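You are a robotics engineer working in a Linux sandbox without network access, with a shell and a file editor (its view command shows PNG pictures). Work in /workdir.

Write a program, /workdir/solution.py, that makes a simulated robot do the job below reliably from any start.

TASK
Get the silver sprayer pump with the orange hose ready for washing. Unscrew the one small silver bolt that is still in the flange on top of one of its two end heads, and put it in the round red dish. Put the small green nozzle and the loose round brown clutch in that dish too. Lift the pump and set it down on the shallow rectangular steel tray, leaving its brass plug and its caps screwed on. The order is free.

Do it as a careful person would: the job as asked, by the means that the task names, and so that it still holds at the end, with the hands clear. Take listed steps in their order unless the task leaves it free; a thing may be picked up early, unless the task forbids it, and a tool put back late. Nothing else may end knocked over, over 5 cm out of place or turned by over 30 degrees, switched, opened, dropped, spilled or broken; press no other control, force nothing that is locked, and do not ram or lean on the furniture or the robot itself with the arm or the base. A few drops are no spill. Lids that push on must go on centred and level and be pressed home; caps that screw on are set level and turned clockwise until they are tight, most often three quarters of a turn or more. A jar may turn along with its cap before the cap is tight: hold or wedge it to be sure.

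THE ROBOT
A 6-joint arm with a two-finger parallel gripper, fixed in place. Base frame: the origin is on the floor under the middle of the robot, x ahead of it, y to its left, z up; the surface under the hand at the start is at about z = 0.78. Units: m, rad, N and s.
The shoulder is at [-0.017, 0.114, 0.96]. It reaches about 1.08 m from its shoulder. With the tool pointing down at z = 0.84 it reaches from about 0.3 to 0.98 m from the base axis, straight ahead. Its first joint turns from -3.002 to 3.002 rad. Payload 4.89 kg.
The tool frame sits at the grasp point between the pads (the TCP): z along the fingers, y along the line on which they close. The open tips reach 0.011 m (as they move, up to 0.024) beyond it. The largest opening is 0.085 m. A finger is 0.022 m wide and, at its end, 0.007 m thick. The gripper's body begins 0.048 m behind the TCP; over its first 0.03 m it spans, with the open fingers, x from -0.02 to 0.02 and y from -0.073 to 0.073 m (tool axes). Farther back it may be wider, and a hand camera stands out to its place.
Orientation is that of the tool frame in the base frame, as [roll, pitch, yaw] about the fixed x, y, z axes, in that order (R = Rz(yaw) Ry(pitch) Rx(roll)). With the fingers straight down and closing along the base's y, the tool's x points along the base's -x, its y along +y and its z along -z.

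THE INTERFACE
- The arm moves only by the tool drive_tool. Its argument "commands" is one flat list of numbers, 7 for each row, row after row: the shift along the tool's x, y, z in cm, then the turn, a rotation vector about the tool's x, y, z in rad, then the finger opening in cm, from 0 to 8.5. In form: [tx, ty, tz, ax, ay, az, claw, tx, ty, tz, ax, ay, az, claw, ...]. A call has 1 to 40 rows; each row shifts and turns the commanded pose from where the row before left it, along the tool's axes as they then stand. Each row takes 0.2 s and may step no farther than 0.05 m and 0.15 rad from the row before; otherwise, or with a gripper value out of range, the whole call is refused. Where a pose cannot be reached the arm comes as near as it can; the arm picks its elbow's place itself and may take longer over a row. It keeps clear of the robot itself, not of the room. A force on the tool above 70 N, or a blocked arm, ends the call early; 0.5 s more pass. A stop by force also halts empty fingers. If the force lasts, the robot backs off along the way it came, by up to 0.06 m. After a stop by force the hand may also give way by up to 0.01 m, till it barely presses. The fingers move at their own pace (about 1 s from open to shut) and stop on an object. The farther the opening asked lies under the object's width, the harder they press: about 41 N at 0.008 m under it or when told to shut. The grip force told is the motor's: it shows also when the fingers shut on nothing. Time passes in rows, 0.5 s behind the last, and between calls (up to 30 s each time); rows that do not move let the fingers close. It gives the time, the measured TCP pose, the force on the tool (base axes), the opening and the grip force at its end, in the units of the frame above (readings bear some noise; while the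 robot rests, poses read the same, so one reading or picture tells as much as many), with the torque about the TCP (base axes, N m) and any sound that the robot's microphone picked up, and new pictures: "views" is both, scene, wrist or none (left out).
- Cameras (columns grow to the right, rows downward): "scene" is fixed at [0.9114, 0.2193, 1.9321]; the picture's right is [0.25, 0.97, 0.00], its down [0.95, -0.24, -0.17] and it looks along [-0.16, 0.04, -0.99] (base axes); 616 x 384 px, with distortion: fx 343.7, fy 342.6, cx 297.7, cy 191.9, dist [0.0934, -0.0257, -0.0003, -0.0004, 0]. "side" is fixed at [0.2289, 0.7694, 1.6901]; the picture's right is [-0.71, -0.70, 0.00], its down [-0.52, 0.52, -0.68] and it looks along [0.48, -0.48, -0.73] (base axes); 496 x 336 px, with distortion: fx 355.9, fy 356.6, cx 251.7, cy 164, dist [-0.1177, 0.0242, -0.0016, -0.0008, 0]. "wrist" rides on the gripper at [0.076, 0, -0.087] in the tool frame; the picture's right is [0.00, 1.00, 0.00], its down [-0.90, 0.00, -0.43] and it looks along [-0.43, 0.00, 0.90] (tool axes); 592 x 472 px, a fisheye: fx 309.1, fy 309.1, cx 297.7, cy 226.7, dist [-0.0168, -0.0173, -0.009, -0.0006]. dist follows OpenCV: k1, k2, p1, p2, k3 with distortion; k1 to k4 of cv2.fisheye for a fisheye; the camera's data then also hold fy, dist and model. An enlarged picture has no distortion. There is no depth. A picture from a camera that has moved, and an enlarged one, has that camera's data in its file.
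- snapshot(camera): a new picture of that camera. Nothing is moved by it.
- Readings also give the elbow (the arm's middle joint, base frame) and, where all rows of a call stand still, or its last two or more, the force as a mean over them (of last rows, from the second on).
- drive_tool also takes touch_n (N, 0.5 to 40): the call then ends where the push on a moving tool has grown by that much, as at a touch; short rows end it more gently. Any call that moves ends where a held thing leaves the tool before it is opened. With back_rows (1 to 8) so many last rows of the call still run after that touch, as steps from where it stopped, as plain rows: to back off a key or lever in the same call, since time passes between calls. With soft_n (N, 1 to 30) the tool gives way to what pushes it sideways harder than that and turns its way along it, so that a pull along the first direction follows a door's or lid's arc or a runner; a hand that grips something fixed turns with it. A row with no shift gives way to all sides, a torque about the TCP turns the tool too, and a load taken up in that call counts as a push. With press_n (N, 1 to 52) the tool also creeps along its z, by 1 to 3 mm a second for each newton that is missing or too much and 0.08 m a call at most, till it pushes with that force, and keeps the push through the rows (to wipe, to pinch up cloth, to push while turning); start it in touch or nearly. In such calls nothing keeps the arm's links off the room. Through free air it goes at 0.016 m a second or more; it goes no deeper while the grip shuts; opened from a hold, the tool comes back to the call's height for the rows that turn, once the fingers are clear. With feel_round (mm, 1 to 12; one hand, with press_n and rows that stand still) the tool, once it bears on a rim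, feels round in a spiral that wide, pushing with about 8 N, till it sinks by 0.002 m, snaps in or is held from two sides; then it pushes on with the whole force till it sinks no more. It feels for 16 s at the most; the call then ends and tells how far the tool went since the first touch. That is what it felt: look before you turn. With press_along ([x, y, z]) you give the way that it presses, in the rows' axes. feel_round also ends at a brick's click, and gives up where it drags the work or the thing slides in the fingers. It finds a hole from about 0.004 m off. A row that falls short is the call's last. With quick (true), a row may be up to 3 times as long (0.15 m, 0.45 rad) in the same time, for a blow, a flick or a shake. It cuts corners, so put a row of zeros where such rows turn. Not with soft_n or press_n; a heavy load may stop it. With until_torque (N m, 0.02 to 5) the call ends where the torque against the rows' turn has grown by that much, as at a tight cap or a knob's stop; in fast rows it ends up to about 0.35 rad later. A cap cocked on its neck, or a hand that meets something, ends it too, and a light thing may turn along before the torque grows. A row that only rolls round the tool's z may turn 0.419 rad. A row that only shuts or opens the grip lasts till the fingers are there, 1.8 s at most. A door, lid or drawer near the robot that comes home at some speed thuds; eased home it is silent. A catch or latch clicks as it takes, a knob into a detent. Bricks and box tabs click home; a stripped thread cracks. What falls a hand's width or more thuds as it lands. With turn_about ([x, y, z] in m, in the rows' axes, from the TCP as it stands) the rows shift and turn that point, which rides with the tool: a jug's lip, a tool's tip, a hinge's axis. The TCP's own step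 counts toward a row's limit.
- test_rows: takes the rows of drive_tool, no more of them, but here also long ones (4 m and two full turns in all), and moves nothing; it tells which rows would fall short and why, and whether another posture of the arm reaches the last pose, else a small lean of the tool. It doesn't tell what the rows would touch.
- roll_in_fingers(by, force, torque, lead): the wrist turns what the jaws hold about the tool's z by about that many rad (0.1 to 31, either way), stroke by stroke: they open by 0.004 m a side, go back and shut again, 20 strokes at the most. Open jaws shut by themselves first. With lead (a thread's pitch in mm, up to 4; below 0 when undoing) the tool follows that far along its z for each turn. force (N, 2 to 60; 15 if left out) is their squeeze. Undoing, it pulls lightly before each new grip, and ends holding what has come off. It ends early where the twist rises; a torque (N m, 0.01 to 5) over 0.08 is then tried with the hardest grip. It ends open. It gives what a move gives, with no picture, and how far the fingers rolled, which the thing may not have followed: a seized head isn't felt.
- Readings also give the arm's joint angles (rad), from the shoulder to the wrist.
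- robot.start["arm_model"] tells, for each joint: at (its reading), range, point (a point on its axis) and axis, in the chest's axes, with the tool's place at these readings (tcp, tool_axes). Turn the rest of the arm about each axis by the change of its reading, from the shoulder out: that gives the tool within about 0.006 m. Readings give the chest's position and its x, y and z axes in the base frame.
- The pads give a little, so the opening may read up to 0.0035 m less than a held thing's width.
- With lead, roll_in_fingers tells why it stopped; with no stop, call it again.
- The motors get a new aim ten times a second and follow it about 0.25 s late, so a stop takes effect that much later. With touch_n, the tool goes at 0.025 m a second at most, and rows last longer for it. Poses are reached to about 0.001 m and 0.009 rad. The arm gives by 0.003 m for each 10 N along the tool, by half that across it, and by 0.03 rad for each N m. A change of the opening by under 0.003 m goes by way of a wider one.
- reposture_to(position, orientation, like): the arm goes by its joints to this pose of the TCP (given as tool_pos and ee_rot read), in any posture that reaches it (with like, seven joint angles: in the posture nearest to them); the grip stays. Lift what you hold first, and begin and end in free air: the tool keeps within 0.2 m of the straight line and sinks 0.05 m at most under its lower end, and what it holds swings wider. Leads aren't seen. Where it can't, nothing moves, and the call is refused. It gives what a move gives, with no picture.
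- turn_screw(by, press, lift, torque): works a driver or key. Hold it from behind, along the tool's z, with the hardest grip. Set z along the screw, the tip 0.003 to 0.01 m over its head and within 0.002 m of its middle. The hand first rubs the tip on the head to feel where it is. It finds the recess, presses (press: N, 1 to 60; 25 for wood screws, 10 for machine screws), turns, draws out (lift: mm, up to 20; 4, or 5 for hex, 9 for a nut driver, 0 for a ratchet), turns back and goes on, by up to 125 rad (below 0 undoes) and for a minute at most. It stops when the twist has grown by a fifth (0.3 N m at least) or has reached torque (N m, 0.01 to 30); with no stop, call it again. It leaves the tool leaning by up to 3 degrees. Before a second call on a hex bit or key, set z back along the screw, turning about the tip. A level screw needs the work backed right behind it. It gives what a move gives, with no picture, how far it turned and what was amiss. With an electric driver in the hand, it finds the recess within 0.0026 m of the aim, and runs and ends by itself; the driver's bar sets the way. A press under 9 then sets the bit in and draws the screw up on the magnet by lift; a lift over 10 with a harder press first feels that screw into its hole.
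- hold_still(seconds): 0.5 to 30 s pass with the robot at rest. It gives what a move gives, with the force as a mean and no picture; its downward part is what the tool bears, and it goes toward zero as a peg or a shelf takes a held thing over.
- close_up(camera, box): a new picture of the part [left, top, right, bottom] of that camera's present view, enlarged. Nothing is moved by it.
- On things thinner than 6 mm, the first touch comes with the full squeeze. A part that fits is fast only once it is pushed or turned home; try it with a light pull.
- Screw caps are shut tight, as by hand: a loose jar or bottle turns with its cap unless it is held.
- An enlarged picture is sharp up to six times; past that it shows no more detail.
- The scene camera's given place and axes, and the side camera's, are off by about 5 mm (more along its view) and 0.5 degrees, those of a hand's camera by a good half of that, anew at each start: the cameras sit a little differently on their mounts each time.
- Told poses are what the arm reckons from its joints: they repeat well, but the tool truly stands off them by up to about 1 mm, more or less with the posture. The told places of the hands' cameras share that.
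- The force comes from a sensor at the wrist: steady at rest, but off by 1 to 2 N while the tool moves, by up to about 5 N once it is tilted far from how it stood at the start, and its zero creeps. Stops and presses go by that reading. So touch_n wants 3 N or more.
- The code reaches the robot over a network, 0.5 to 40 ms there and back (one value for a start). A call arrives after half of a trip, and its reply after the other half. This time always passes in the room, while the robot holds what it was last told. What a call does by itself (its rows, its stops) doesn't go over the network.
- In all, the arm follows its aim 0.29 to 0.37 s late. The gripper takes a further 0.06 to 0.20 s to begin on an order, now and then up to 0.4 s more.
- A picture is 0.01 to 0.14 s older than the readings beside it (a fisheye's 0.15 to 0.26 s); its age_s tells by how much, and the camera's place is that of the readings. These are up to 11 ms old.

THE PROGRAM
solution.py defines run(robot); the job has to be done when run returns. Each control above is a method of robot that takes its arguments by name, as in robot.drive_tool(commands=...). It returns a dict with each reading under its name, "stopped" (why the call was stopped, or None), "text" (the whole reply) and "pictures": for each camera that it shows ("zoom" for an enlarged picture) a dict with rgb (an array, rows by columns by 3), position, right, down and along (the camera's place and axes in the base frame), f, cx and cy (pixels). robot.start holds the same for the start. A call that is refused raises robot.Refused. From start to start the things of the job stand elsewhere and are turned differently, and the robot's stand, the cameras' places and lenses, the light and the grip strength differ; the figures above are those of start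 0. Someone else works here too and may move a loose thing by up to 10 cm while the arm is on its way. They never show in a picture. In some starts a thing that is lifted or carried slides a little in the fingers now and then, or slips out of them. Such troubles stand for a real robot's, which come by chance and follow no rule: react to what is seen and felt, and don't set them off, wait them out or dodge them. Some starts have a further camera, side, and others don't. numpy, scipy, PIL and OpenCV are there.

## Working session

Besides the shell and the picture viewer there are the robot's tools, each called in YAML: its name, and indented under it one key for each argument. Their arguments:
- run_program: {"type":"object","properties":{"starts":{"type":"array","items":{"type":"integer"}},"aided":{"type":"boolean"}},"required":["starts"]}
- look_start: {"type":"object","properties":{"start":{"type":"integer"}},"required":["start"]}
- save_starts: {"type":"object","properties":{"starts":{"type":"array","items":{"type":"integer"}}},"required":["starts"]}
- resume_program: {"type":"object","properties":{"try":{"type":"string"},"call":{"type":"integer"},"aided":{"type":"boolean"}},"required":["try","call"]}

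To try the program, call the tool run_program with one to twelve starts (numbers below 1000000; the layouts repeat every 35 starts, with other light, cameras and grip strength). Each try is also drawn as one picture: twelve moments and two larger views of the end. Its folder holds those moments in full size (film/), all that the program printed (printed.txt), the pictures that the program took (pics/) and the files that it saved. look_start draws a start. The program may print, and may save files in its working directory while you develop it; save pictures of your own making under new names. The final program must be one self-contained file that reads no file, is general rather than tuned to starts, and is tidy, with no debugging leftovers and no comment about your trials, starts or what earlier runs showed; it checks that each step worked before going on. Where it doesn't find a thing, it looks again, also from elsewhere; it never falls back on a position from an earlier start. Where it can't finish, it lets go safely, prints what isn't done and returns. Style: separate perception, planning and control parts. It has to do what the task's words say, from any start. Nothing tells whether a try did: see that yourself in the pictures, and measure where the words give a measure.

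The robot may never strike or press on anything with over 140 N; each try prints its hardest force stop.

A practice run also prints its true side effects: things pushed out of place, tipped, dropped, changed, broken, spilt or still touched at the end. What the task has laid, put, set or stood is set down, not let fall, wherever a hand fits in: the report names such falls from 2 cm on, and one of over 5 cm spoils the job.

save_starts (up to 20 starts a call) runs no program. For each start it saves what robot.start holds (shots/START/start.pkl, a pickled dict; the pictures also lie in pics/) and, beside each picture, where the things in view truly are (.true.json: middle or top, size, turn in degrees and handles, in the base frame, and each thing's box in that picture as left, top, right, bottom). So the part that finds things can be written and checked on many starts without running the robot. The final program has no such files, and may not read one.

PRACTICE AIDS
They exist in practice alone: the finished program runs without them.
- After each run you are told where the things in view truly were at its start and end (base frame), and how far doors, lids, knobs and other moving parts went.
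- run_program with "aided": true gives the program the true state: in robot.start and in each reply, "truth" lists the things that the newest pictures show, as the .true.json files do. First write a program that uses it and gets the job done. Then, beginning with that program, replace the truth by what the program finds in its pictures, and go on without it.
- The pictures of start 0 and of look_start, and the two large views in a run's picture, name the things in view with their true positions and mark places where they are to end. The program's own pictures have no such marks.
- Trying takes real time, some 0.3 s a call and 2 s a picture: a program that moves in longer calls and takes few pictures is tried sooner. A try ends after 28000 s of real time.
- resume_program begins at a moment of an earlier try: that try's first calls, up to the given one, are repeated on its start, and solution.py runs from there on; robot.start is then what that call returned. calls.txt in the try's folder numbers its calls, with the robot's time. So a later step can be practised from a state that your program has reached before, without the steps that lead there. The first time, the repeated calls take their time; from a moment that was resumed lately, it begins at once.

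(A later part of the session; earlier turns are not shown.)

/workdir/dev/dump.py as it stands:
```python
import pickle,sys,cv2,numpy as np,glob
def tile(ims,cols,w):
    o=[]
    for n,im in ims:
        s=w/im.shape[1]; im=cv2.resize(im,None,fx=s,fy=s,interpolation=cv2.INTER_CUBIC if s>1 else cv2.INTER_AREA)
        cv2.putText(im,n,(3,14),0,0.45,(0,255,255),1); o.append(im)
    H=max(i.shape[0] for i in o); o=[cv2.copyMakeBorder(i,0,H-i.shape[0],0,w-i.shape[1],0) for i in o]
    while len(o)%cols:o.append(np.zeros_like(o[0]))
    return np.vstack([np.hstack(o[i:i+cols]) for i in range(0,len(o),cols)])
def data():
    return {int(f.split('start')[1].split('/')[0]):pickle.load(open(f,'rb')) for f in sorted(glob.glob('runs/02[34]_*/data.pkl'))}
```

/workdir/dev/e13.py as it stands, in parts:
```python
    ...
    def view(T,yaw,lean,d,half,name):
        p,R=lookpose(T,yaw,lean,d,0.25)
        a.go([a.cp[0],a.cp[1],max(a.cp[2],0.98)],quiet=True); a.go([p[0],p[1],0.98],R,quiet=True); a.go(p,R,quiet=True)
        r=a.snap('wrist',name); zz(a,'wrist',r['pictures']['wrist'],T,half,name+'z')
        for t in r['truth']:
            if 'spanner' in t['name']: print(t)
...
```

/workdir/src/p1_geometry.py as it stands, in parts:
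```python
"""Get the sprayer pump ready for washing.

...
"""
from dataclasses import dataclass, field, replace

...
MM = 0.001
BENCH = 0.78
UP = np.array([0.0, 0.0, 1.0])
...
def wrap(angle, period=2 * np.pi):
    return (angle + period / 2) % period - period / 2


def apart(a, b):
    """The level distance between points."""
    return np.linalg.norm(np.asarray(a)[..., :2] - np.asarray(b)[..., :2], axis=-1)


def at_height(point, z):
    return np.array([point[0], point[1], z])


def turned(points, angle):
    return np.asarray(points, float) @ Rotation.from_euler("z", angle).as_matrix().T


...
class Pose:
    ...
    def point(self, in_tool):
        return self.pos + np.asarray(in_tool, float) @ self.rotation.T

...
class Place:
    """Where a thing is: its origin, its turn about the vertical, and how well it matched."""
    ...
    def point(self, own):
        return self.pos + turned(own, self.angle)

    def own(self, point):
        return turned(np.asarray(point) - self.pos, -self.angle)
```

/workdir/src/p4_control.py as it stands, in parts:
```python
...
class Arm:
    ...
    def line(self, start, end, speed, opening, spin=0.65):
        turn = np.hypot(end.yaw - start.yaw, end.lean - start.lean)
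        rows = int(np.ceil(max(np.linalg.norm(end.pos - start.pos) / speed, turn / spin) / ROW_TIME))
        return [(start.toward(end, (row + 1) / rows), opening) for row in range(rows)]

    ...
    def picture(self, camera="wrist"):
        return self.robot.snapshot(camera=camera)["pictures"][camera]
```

View /workdir/v/a.png

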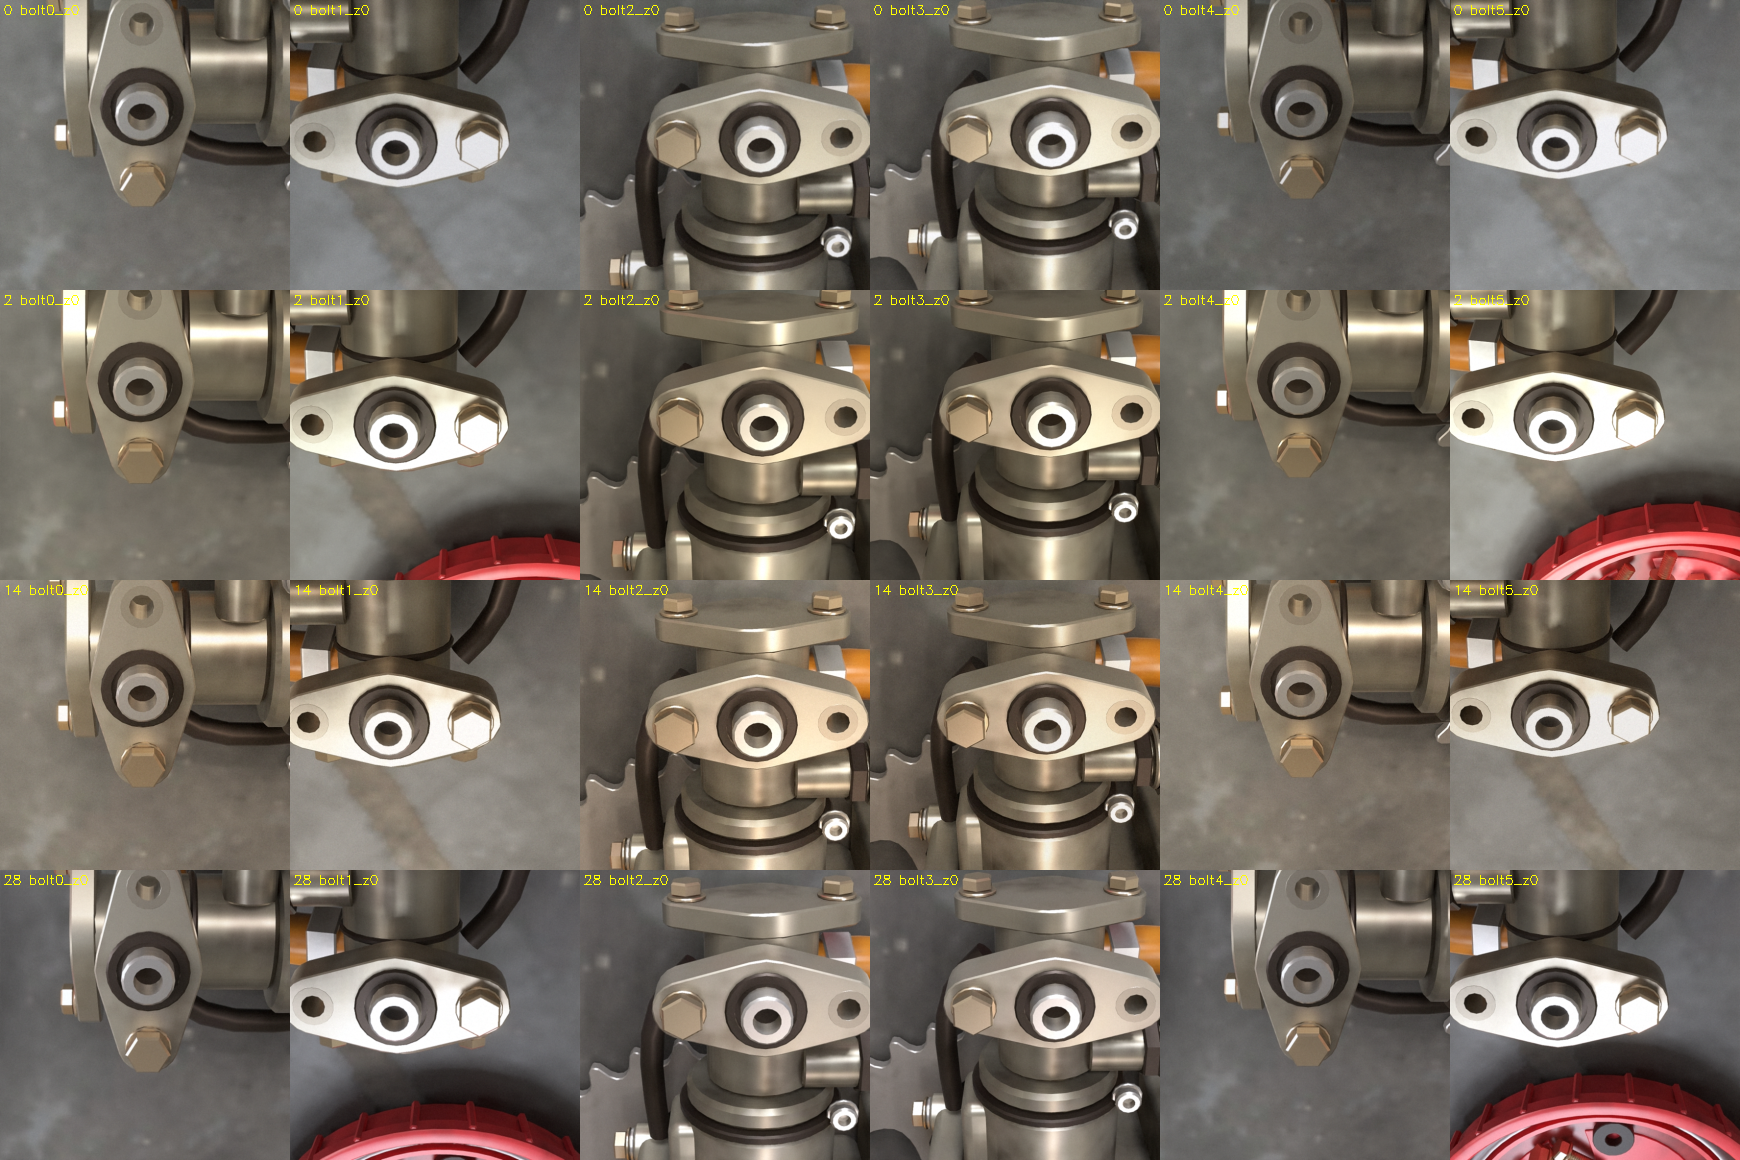

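View /workdir/v/b.png

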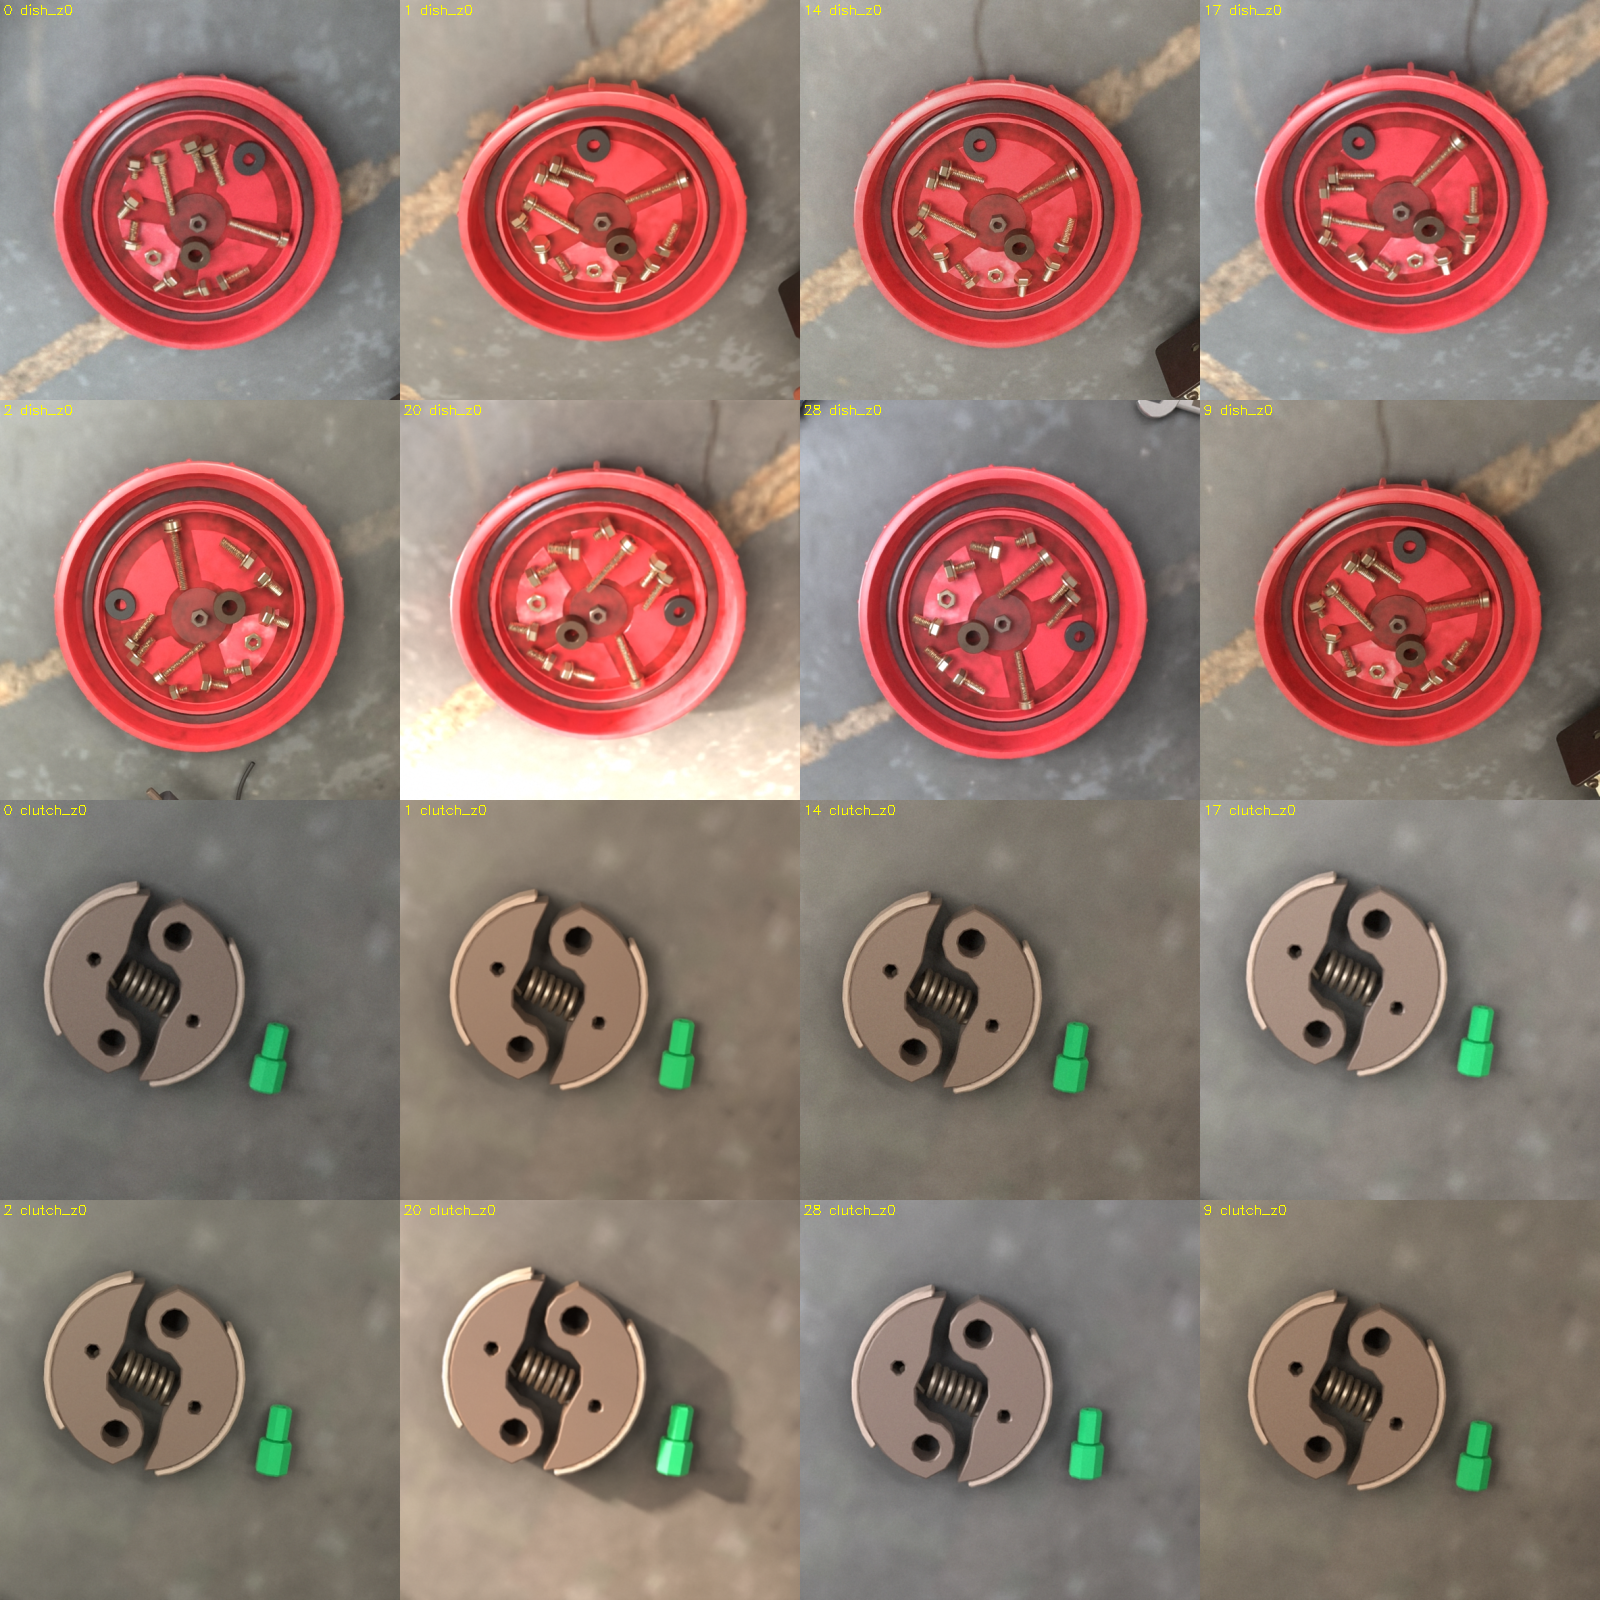

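```bash
cd /workdir && cat > dev/core.py <<'E'
exec(open('/workdir/src/p1_geometry.py').read())
exec(open('/workdir/dev/dump.py').read())
exec(open('/workdir/src/p2_perception.py').read())
def grid(view,place,z,rx,ry,res,step=10):
    xs=np.arange(rx[0],rx[1],res);ys=np.arange(ry[1],ry[0],-res)
    X,Y=np.meshgrid(xs,ys); P=place.point(np.stack([X*MM,Y*MM,0*X],-1).reshape(-1,3)); P[:,2]=z
    uv=view.project(P).reshape(*X.shape,2).astype(np.float32)
    im=cv2.remap(view.rgb[...,::-1].copy(),uv,None,cv2.INTER_CUBIC)
    if step:
        o=im.copy()
        for g in np.arange(np.ceil(rx[0]/step),rx[1]/step):
            x=int(round((g*step-rx[0])/res)); cv2.line(o,(x,0),(x,len(ys)),(0,255,255) if g%5==0 else (255,200,0),1); cv2.putText(im,'%d'%round(g*step),(x-10,26),0,0.35,(0,255,255),1)
        for g in np.arange(np.ceil(ry[0]/step),ry[1]/step):
            y=int(round((ry[1]-g*step)/res)); cv2.line(o,(0,y),(len(xs),y),(0,255,255) if g%5==0 else (255,200,0),1); cv2.putText(im,'%d'%round(g*step),(0,y+4),0,0.35,(0,255,255),1)
        im=cv2.addWeighted(im,0.78,o,0.22,0)
    return im
def overlay(view,shape,place,scale=1,im=None):
    im=cv2.resize(view.rgb[...,::-1],None,fx=scale,fy=scale,interpolation=cv2.INTER_CUBIC) if im is None else im
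    for s in shape.strokes:
        P=at_height(place.pos,0)+turned(s.points,place.angle); P[:,2]+=place.pos[2]
        for u in (view.project(P)+0.5)*scale-0.5: cv2.circle(im,(int(round(u[0]*8)),int(round(u[1]*8))),8,(0,255,0) if s.layer=='edge' else (255,0,255) if s.weight>0 else (255,128,0),-1,cv2.LINE_AA,3)
    return im
def C(pic,n): return np.array(pic['truth'][n]['centre'])
def pump_true(d):
    dy=round((C(d['hover'],'sprayer pump')[1]-0.525)/0.05)*0.05
    return Place(np.array([0.805,0.5305+dy,BENCH]),0.14)
E
cat > src/p2_perception.py <<'E'
# ======================================================================================
# Perception
# ======================================================================================

class View:
    """A picture together with its camera."""

    def __init__(self, picture, shift=0.0, balance=None):
        self.rgb = np.ascontiguousarray(picture["rgb"])
        self.position = np.array(picture["position"]) + shift
        self.axes = np.array([picture[axis] for axis in ("right", "down", "along")])
        self.focal = np.array([picture["f"], picture.get("fy") or picture["f"]])
        self.centre = np.array([picture["cx"], picture["cy"]])
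        self.fisheye = picture.get("model") == "fisheye"
        self.radial = list(picture.get("dist", ()))[:4 if self.fisheye else 2]
        if balance is None:
            colours = self.rgb[::4, ::4].reshape(-1, 3).astype(np.float32)
            grey = np.median(colours[(colours.max(1) > 60) & (colours.max(1) < 250)], axis=0)
            balance = grey.mean() / grey
        self.balance = balance

    def project(self, points):
        """The pixels of points; those far outside the lens's field get (-1000, -1000)."""
        local = (np.asarray(points) - self.position) @ self.axes.T
        off_axis = np.linalg.norm(local[..., :2], axis=-1, keepdims=True) + 1e-9
        angle = np.arctan2(off_axis, local[..., 2:])
        spread = angle if self.fisheye else np.tan(np.minimum(angle, 1.0))
        spread = spread * np.polyval([*self.radial[::-1], 1.0], spread ** 2)
        pixels = self.centre + self.focal * local[..., :2] / off_axis * spread
        return np.where(angle < 1.0, pixels, -1000.0)
E
python - <<'E'
exec(open('/workdir/dev/core.py').read())
D=data()
d=D[0]; P=pump_true(d)
ims=[(k,grid(View(d[k]),P,0.861,(-150,80),(-160,160),0.4)) for k in ['hover','pump','spanner']]
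cv2.imwrite('v/a.png',tile(ims,3,575))
print({k:v for k,v in d['bolt0_z0'].items() if k not in('rgb','truth')})
E
```

```text
{'position': array([0.7565, 0.4009, 1.0258]), 'right': array([-0.1401,  0.9901, -0.0011]), 'down': array([0.8945, 0.1271, 0.4285]), 'along': array([ 0.4245,  0.0591, -0.9035]), 'f': 1493.9, 'cx': 296.8, 'cy': 319.9, 'age_s': 0.239}
```

View /workdir/v/a.png

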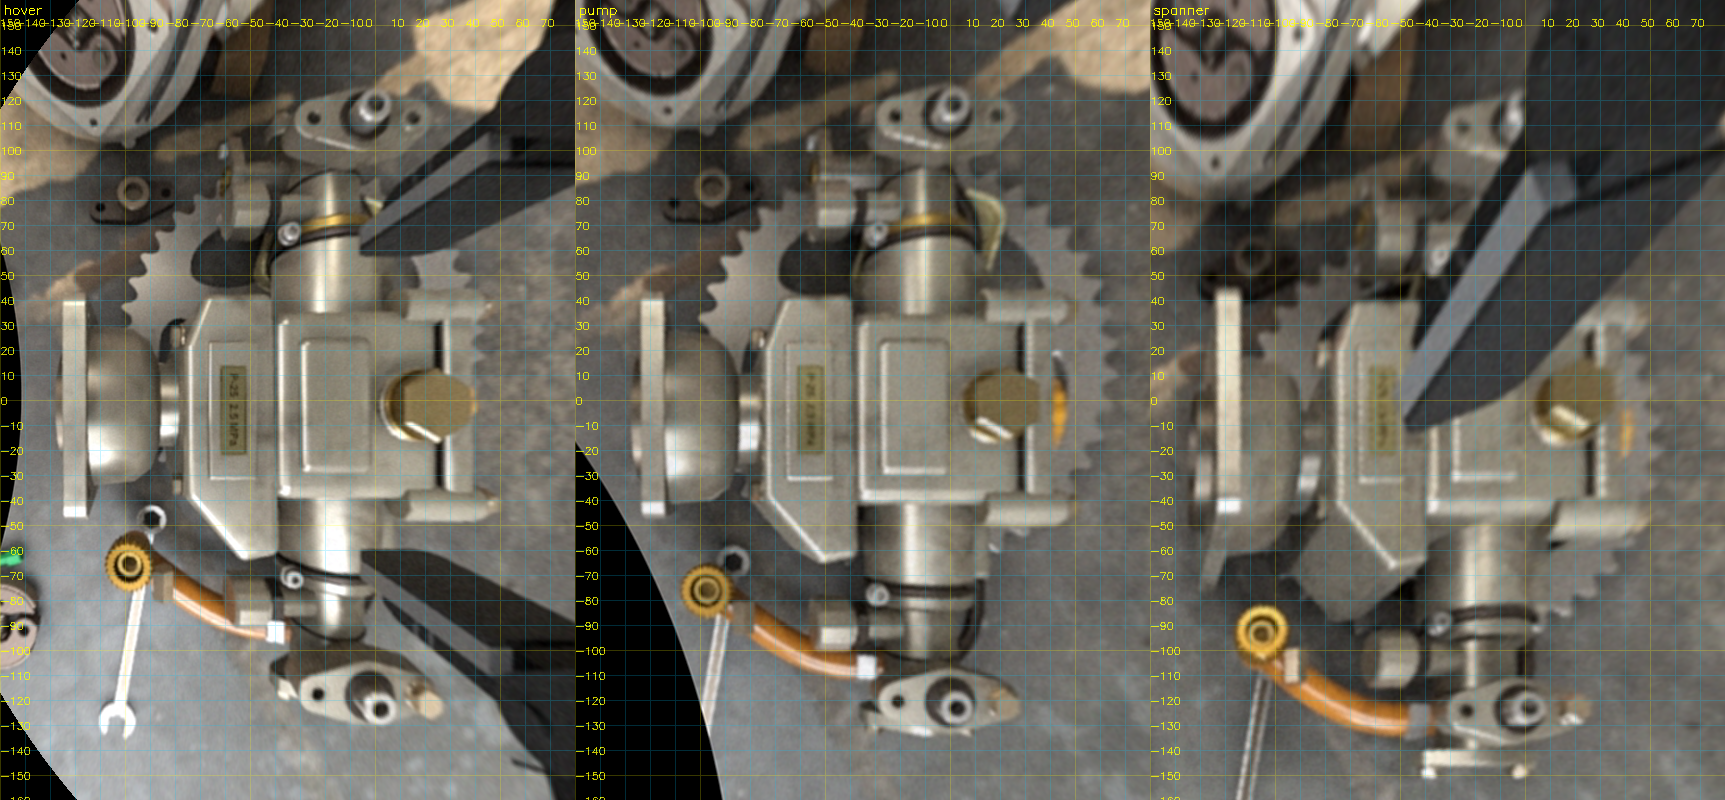

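```bash
cd /workdir && cat >> src/p2_perception.py <<'E'

    def grain(self, point):
        """The size of one pixel at a point."""
        return np.linalg.norm(point - self.position) / self.focal[0]


class Plan:
    """What a view shows, redrawn as a square plan of one level. Cell [i, j] lies i steps
    along x and j steps along y from the corner."""

    def __init__(self, view, centre, cells, step):
        offsets = step * np.arange(-cells, cells + 1)
        self.points = centre + np.stack(np.meshgrid(offsets, offsets, 0.0, indexing="ij"), -1)[:, :, 0]
        pixels = view.project(self.points).astype(np.float32)
        self.seen = np.all((pixels >= 1) & (pixels <= np.array(view.rgb.shape[1::-1]) - 2), axis=-1)
        grain = view.grain(centre)
        source = cv2.GaussianBlur(view.rgb, (0, 0), max(0.3, 0.35 * step / grain))
        self.rgb = cv2.remap(source, pixels, None, cv2.INTER_LINEAR, borderMode=cv2.BORDER_REPLICATE)
        self.rgb = (self.rgb * view.balance).astype(np.float32)
        self.blur = max(0.7, 0.6 * grain / step)
        self.layers = {}

    def layer(self, name):
        """How strongly each cell shows a colour (by name) or an edge (by its direction's number)."""
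        if name not in self.layers:
            self.layers[name] = np.where(self.seen, self.work_out(name), 0).astype(np.float32)
        return self.layers[name]

    def work_out(self, name):
        if not isinstance(name, str):
            twice = 2 * np.pi * name / DIRECTIONS
            return np.cos(twice) * self.edges.real + np.sin(twice) * self.edges.imag
        red, green, blue = np.moveaxis(self.rgb + 8, -1, 0)
        if name == "red":
            return ramp(1 - green / red, 0.3, 0.5) * ramp((green - blue) / (red - np.minimum(blue, red - 1)), 0.3, 0.15)
        if name == "orange":
            return ramp(1 - blue / red, 0.3, 0.5) * ramp((green - blue) / (red - np.minimum(blue, red - 1)), 0.15, 0.3)
        if name == "green":
            return ramp(1 - red / green, 0.2, 0.45) * ramp(1 - blue / green, 0.1, 0.25)
        if name == "warm":
            return ramp(1 - blue / red, 0.03, 0.2)
        return np.log(red + green + blue)

    @cached_property
    def edges(self):
        """Edges as complex numbers: twice their direction, with a strength of up to one."""
        shade = cv2.GaussianBlur(np.log(self.rgb + 20), (0, 0), self.blur)
        slope = (np.gradient(shade, axis=0) + 1j * np.gradient(shade, axis=1)) * 3 * self.blur
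        energy = np.mean(np.abs(slope) ** 2, axis=-1).astype(np.float32)
        size = 2 * int(round(1.5 * self.blur)) + 1
        return np.mean(slope ** 2, axis=-1) / (cv2.dilate(energy, np.ones((size, size))) + 0.1 ** 2)


def ramp(value, zero, one):
    return np.clip((value - zero) / (one - zero), 0, 1)


DIRECTIONS = 16


@dataclass(frozen=True)
class Stroke:
    """Points of a thing, all at one height, where a layer should be high (or, with a
    negative weight, low). Edge points also have the direction across their edge."""
    layer: str
    points: np.ndarray
    across: np.ndarray
    weight: float


def line(layer, height, corners, count, weight=1.0):
    """Points spread evenly along a line through corners; lengths are in mm."""
    corners = np.array(corners, float) @ [1, 1j]
    sides = np.diff(corners)
    ends = np.concatenate([[0], np.cumsum(np.abs(sides))])
    stations = (np.arange(count) + 0.5) / count * ends[-1]
    points = np.interp(stations, ends, corners)
    across = np.angle(sides[np.searchsorted(ends, stations) - 1]) + np.pi / 2
    return Stroke(layer, MM * np.column_stack([points.real, points.imag, np.full(count, height)]), across, weight)


def ring(layer, height, centre, radius, count, weight=1.0, arc=(0, 360)):
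    angles = np.radians(np.linspace(*arc, 2 * count + 1))[1::2]
    points = np.array(centre) + radius * np.column_stack([np.cos(angles), np.sin(angles)])
    return Stroke(layer, MM * np.column_stack([points, np.full(count, height)]), angles, weight)


def box(left, right, low, high):
    return [(left, low), (right, low), (right, high), (left, high), (left, low)]


@dataclass(frozen=True)
class Shape:
    """What a thing looks like from above."""
    name: str
    strokes: list
    coarse: float
    fine: float
    period: float = 2 * np.pi
    sure: float = 0.5

    @cached_property
    def radius(self):
        return max(apart(stroke.points, (0, 0)).max() for stroke in self.strokes)


def match(view, shape, guess, reach, swing, step, count=1):
    """The best places for a shape within reach and swing of a guess, on a grid of this step."""
    cells, margin = int(np.ceil(reach / step)), int(shape.radius / step) + 2
    plans = {z: Plan(view, guess.pos + z * UP, cells + margin, step)
             for z in {stroke.points[0, 2] for stroke in shape.strokes}}
    swing = min(swing, shape.period / 2)
    angles = guess.angle + np.linspace(-swing, swing, 2 * int(np.ceil(swing * shape.radius / step / 1.5)) + 1)
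    size = 2 * cells + 1
    best, best_angle = np.full((size, size), -np.inf, np.float32), np.zeros((size, size))
    for angle in angles:
        total = np.zeros((size, size), np.float32)
        for stroke in shape.strokes:
            plan = plans[stroke.points[0, 2]]
            corners = margin + np.rint(turned(stroke.points, angle)[:, :2] / step).astype(int)
            directions = np.rint((stroke.across + angle) / np.pi * DIRECTIONS).astype(int) % DIRECTIONS
            part = np.zeros_like(total)
            for (i, j), direction in zip(corners.tolist(), directions.tolist()):
                part += plan.layer(direction if stroke.layer == "edge" else stroke.layer)[i:i + size, j:j + size]
            total += part * np.float32(stroke.weight / len(corners))
        best_angle[total > best] = angle
        best = np.maximum(best, total)
    best /= sum(stroke.weight for stroke in shape.strokes if stroke.weight > 0 and stroke.layer != "light")
    places = []
    for _ in range(count):
        i, j = np.unravel_index(np.argmax(best), best.shape)
        places.append(Place(guess.pos + step * np.array([i - cells, j - cells, 0]), best_angle[i, j], float(best[i, j])))
        best[max(0, i - margin // 2):i + margin // 2, max(0, j - margin // 2):j + margin // 2] = -np.inf
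    return places


def refine(view, shape, place):
    """Sharpens a coarse match. The score is that of the first finer grid."""
    step, scores = shape.coarse, []
    while step > shape.fine:
        reach, step = 1.5 * step, max(step / 2.5, shape.fine)
        place, = match(view, shape, place, reach, 1.5 * reach / shape.radius, step)
        scores.append(place.score)
    return replace(place, score=scores[0])


def locate(view, shape, guess, reach, swing=np.pi):
    """The best match near a guess, however poor."""
    places = match(view, shape, guess, reach, swing, shape.coarse, count=2)
    return max((refine(view, shape, place) for place in places if place.score > 0.6 * places[0].score or place is places[0]),
               key=lambda place: place.score)
E
sed -i 's/^from dataclasses import dataclass, field, replace/from dataclasses import dataclass, replace\nfrom functools import cached_property/' src/p1_geometry.py
python - <<'E'
exec(open('/workdir/dev/core.py').read())
D=data()
ims=[]
for s in (0,14):
  d=D[s]; P=pump_true(d); Q=Place(P.point([0,-0.1216,0]),P.angle)
  for k in (3,4,5):
    ims.append((f'{s} {k}',grid(View(d[f'bolt{k}_z0']),Q,0.8563,(-32,32),(-20,20),0.11,5)))
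d=D[0]
for s in (0,17):
    d=D[s]
    ims.append(('clutch',grid(View(d['clutch_z0']),Place(C(d['clutch'],'loose clutch')),0.791,(-32,32),(-32,52),0.11,5)))
d=D[2];ims.append(('dish',grid(View(d['dish_z0']),Place(C(d['dish'],'red tank lid')),0.808,(-90,90),(-90,90),0.31,10)))
cv2.imwrite('v/a.png',tile(ims,3,582))
E
```

```text
(no output)
```

View /workdir/v/a.png

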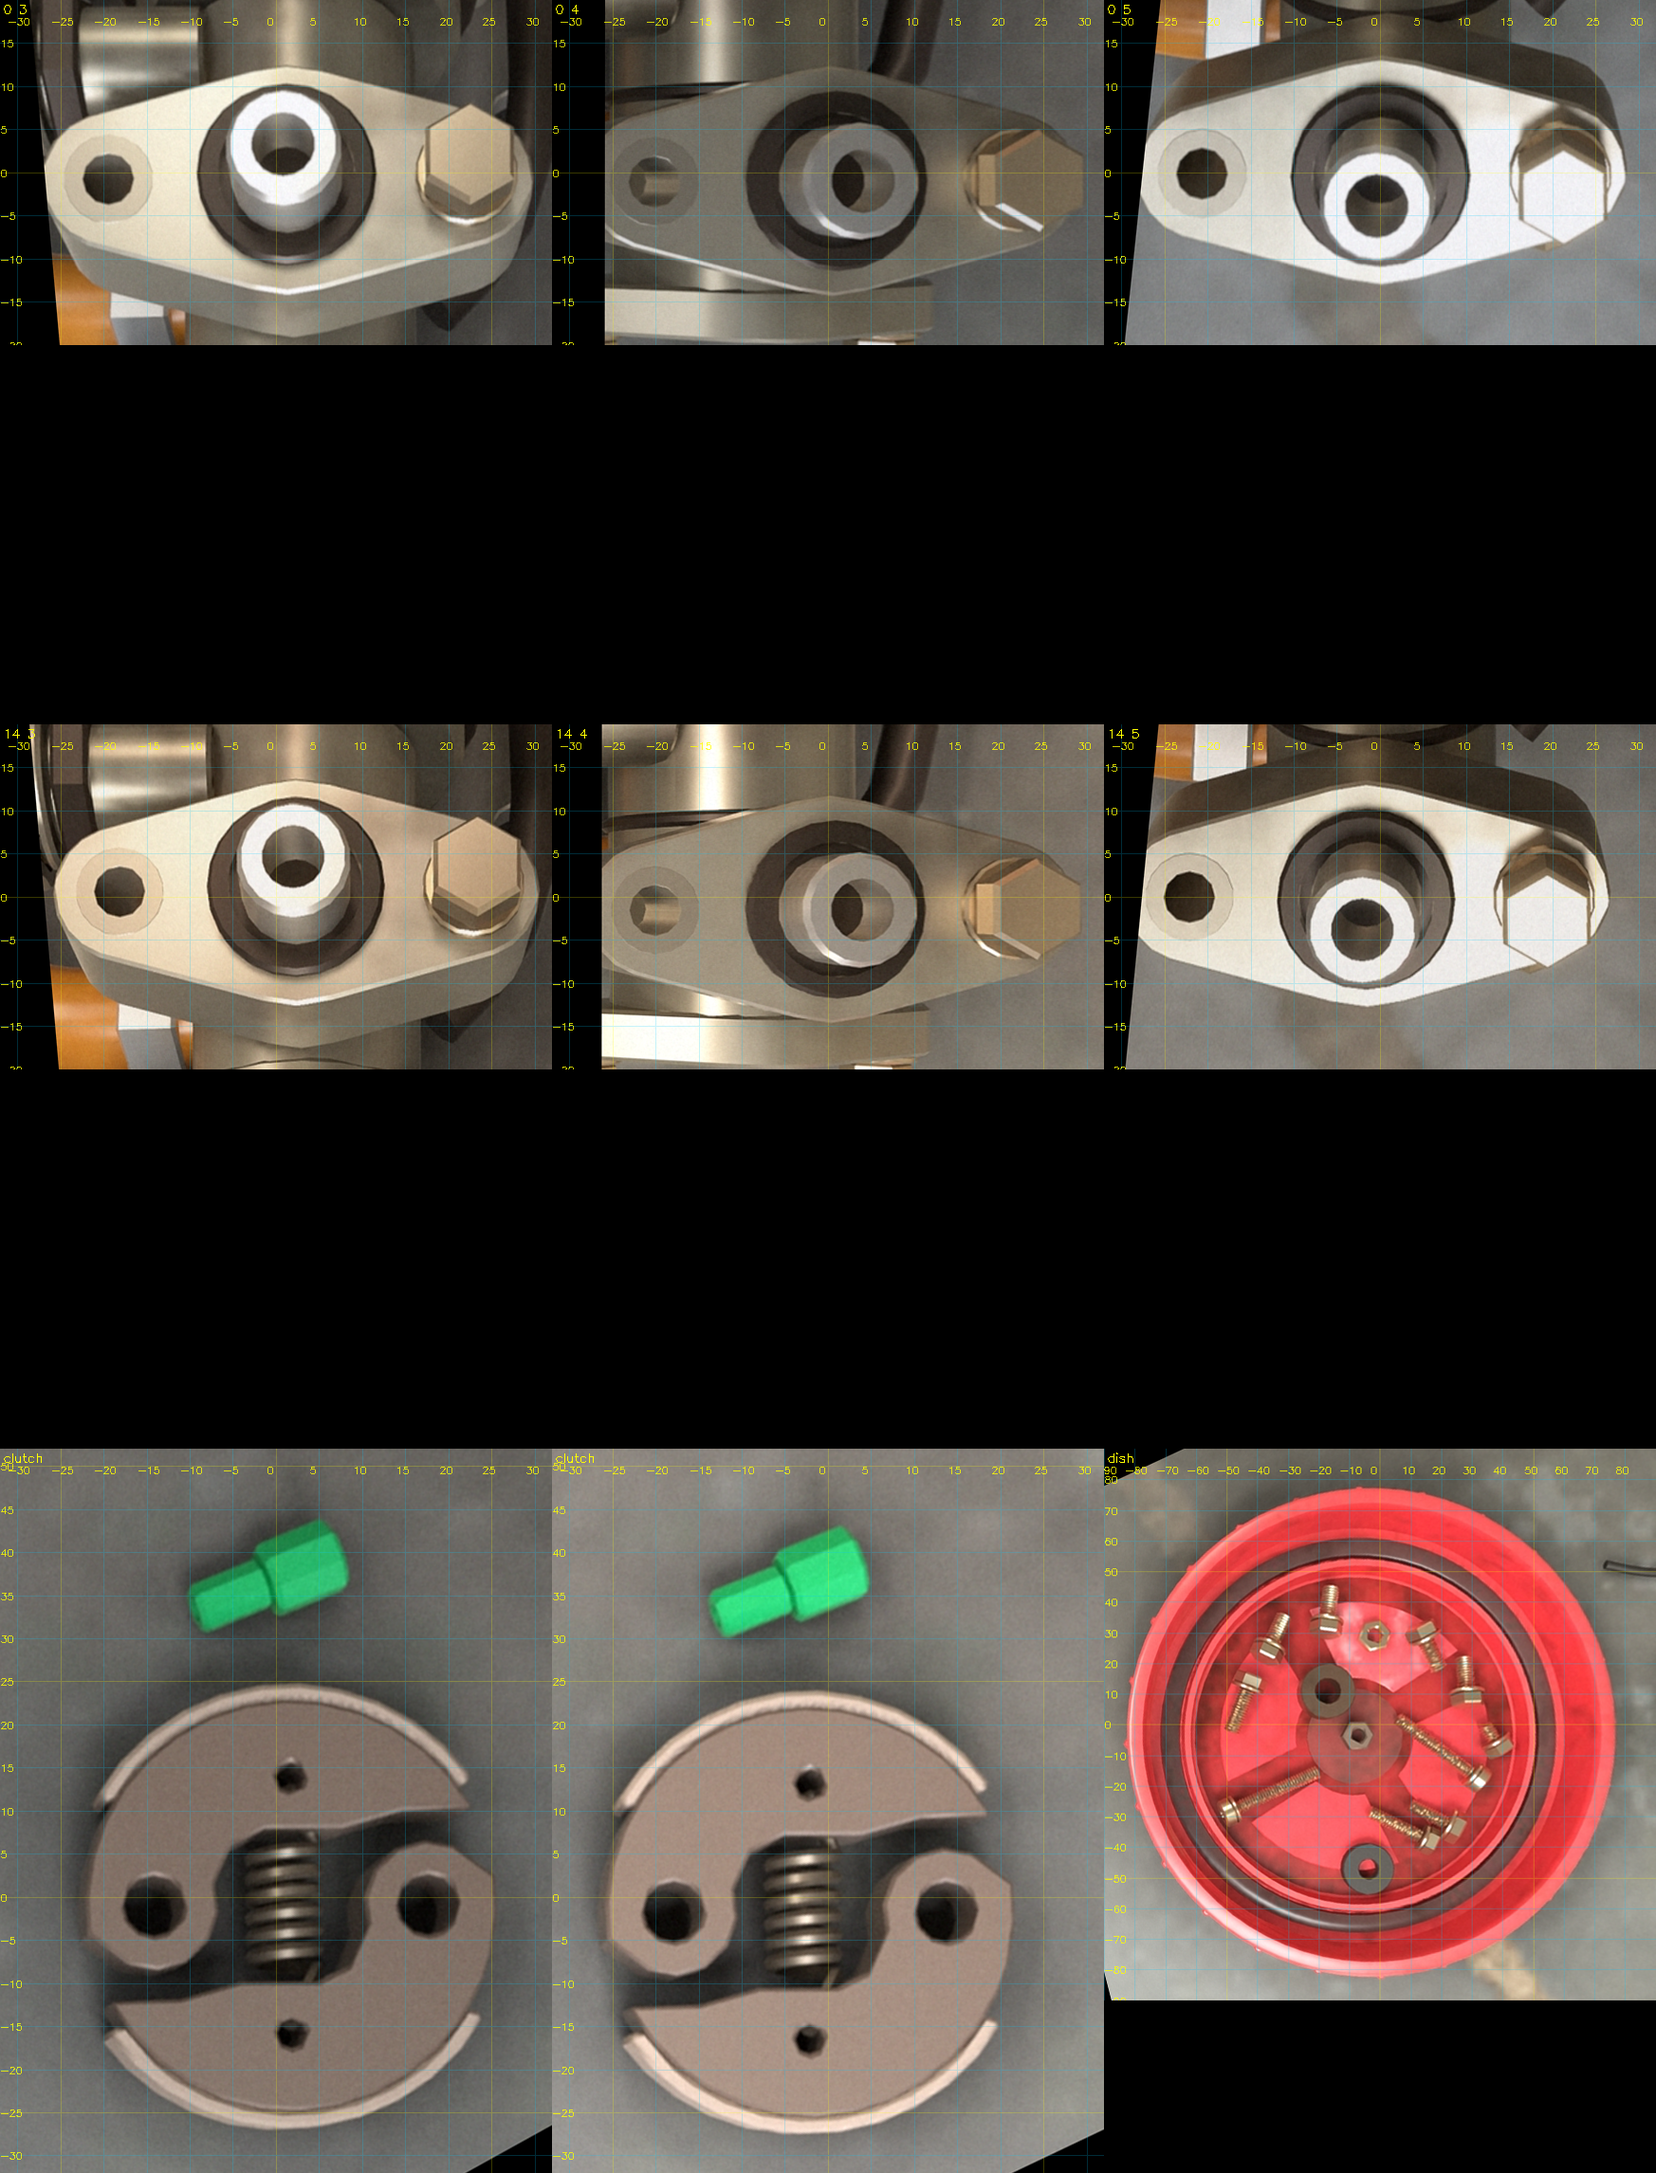

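```bash
cd /workdir && cat > src/p2_shapes.py <<'E'


# What the things look like from above, in mm; heights count from the bench.

def both_ways(*strokes):
    """The strokes and their copies turned by half a turn."""
    return [*strokes, *(replace(stroke, points=turned(stroke.points, np.pi), across=stroke.across + np.pi)
                        for stroke in strokes)]


def hexagon(across_flats):
    angles = np.radians(np.arange(30, 391, 60))
    return across_flats / np.sqrt(3) * np.column_stack([np.cos(angles), np.sin(angles)])


FLANGE_TOP, BOLT_TOP = 76.3, 81.7

FLANGE = Shape("flange", [
    ring("edge", FLANGE_TOP, (0, 0), 10.3, 48, 2),
    ring("edge", 83.3, (0, 0), 6.1, 32),
    ring("edge", 83.3, (0, 0), 3.6, 24),
    *both_ways(line("edge", FLANGE_TOP, [(-17, 8), (0, 13), (17, 8)], 24, 0.75)),
], coarse=0.8 * MM, fine=0.1 * MM, period=np.pi)

HEX_HEAD = Shape("bolt head", [line("edge", BOLT_TOP, hexagon(9.8), 60)],
                 coarse=0.25 * MM, fine=0.1 * MM, period=np.pi / 3)

EMPTY_HOLE = Shape("empty hole", [ring("edge", FLANGE_TOP, (0, 0), 2.95, 24)],
                   coarse=0.25 * MM, fine=0.1 * MM, period=0.0)

CLUTCH = Shape("clutch", both_ways(
    ring("edge", 11, (0, 0), 25, 16, 1.5, arc=(33, 153)),
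    ring("edge", 11, (16, 0), 3.6, 10),
    line("edge", 11, [(20, 11.5), (13, 11.3), (5, 9), (-4, 9), (-7, 7), (-9, 2), (-9, -2), (-12, -6), (-16, -7.2)], 16, 1.5),
    ring("light", 11, (0, 0), 20, 8, 2.5, arc=(50, 140)),
    line("light", 11, [(-18, -9), (-10, -7.5), (-7, -4), (-6, 5)], 6, -1.5),
    ring("light", 11, (16, 0), 1, 2, -1),
), coarse=2 * MM, fine=0.4 * MM, period=np.pi)

NOZZLE = Shape("nozzle", [
    line("green", 6, [(-7, 0), (7, 0)], 8),
    line("green", 6, [(2, -2.5), (7, -2.5), (7, 2.5), (2, 2.5)], 8),
    line("green", 6, box(-13, 13, -8, 8), 24, -3),
    line("edge", 6, [(0, -3), (-9, -3), (-9, 3), (0, 3)], 12, 0.5),
    line("edge", 6, [(0, -4.6), (9, -4.6), (9, 4.6), (0, 4.6)], 12, 0.5),
], coarse=2 * MM, fine=0.3 * MM)

DISH = Shape("dish", [
    ring("red", 28, (0, 0), 74, 48, 2),
    ring("red", 28, (0, 0), 92, 48, -2),
    ring("red", 6, (0, 0), 35, 24),
    ring("edge", 28, (0, 0), 79, 64, 2),
], coarse=4 * MM, fine=1 * MM, period=0.0)

TRAY = Shape("tray", both_ways(
    line("edge", 22, [(-86, 67), (86, 67)], 40, 1.4),
    line("edge", 22, [(94, -59), (94, 59)], 28),
), coarse=4 * MM, fine=0.5 * MM, period=np.pi)
E
sed -i "s#^def grid#exec(open('/workdir/src/p2_shapes.py').read())\ndef grid#" dev/core.py
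python - <<'E'
exec(open('/workdir/dev/core.py').read())
import time
D=data()
np.set_printoptions(precision=2,suppress=True,linewidth=200)
for s,d in D.items():
  P=pump_true(d); Q=Place(P.point([0,-0.1216,0]),P.angle)
  o=[];t=time.time()
  for k in range(6):
    v=View(d[f'bolt{k}_z0'],balance=View(d[f'bolt{k}']).balance)
    p=locate(v,FLANGE,Q,0.008,0.2); 
    h=locate(v,HEX_HEAD,Place(p.point([0.021,0,0]),p.angle),0.001); e=locate(v,EMPTY_HOLE,Place(p.point([-0.021,0,0]),p.angle),0.001)
    h2=locate(v,HEX_HEAD,Place(p.point([-0.021,0,0]),p.angle),0.001); e2=locate(v,EMPTY_HOLE,Place(p.point([0.021,0,0]),p.angle),0.001)
    o.append([*Q.own(p.pos)[:2]*1000,np.degrees(p.angle-Q.angle),p.score,*p.own(h.pos)[:2]*1000,np.degrees(wrap(h.angle-Q.angle,np.pi/3)),h.score,e2.score,*p.own(e.pos)[:2]*1000,e.score,h2.score])
  o=np.array(o); print(s,'t',round(time.time()-t,1),'mean pairs',(o[1,:2]+o[2,:2])/2,(o[3,:2]+o[5,:2])/2)
  if s in(0,20,28):print(o)
E
```

```text
0 t 1.7 mean pairs [ 0.81 -0.23] [ 0.63 -0.09]
[[  0.78  -0.95 -12.63   0.5   20.75   1.28  16.75   0.03   0.14 -20.48   1.     0.12   0.13]
 [  0.15  -0.34  -3.26   0.55  20.73   1.03   0.49   0.47   0.17 -20.75  -1.22   0.66   0.17]
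 [  1.47  -0.11  -2.24   0.53  20.86   0.06   0.05   0.47   0.17 -20.63  -1.34   0.63   0.21]
 [  1.24  -0.14   2.64   0.51  21.13  -1.45   0.98   0.34   0.15 -20.76   0.46   0.58   0.25]
 [  0.81  -0.92  -6.41   0.44  20.04   1.43  -0.37   0.17   0.14 -20.63  -1.21   0.1    0.15]
 [  0.02  -0.03  -3.94   0.54  20.69   1.23  -0.19   0.43   0.17 -20.7   -1.42   0.6    0.22]]
1 t 1.6 mean pairs [-0.06  0.82] [0.12 0.69]
14 t 1.7 mean pairs [0.21 0.44] [0.32 0.56]
17 t 1.7 mean pairs [0.02 1.29] [0.09 1.35]
2 t 1.7 mean pairs [ 0.17 -0.96] [ 0.32 -0.61]
20 t 1.8 mean pairs [-0.01 -0.32] [ 0.07 -0.45]
[[ -1.32  -0.62  -7.31   0.42  20.96   0.7   -2.94   0.13   0.09 -20.32  -1.31   0.12   0.14]
 [  0.11   0.76   7.33   0.48  21.01  -0.16  -5.58   0.27   0.15 -22.11   1.24   0.02   0.05]
 [ -0.13  -1.4   -6.86   0.37  20.26   0.67  -1.65   0.28   0.13 -22.37   1.43   0.11   0.06]
 [  0.36  -1.54  -9.8    0.39  21.57   1.02  -3.96   0.19   0.12 -22.18   0.86   0.12   0.09]
 [ -1.35  -0.65  -9.95   0.41  19.81   1.11 -19.74   0.13   0.15 -20.38  -0.58   0.1    0.16]
 [ -0.23   0.65  -7.14   0.48  21.11   0.65   2.02   0.16   0.2  -20.41  -0.36   0.08   0.11]]
28 t 1.8 mean pairs [0.   0.24] [-0.07  0.3 ]
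[[ -0.56   0.4  -11.27   0.47  19.87   1.34 -26.27   0.09   0.12 -21.75   0.91   0.1    0.16]
 [ -0.09   0.53  -4.88   0.51  20.88   1.41   0.53   0.45   0.18 -20.78  -1.41   0.58   0.19]
 [  0.1   -0.04  -4.84   0.5   20.81   1.11   0.37   0.58   0.14 -20.93  -1.41   0.2    0.09]
 [  0.13   0.02  -5.09   0.49  20.81   1.11   0.12   0.61   0.15 -20.72  -1.42   0.15   0.11]
 [ -0.37   0.37  -5.45   0.42  20.71   1.41  -1.07   0.24   0.14 -20.73  -0.76   0.11   0.1 ]
 [ -0.27   0.59   3.51   0.53  20.77  -0.87  -0.24   0.56   0.13 -20.82   1.39   0.68   0.1 ]]
9 t 1.7 mean pairs [ 0.4  -0.72] [ 0.57 -0.69]
```

```bash
cd /workdir && python - <<'E'
exec(open('/workdir/dev/core.py').read())
D=data()
ims=[]
for s in (0,20):
  d=D[s];P=pump_true(d); Q=Place(P.point([0,-0.1216,0]),P.angle)
  for k in (3,4):
    v=View(d[f'bolt{k}_z0'],balance=View(d[f'bolt{k}']).balance)
    p=locate(v,FLANGE,Q,0.008,0.2)
    ims.append(('',overlay(v,FLANGE,p)))
    pl=Plan(v,p.pos+0.0763*UP,100,0.0003)
    e=pl.edges
    hsv=np.stack([(np.angle(e)%(2*np.pi))/2/np.pi*180,255+0*e.real,np.abs(e)*255],-1).astype(np.uint8)
    ims.append(('',cv2.cvtColor(hsv,cv2.COLOR_HSV2BGR)))
cv2.imwrite('v/a.png',tile(ims,4,400))
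E
```

```text
(no output)
```

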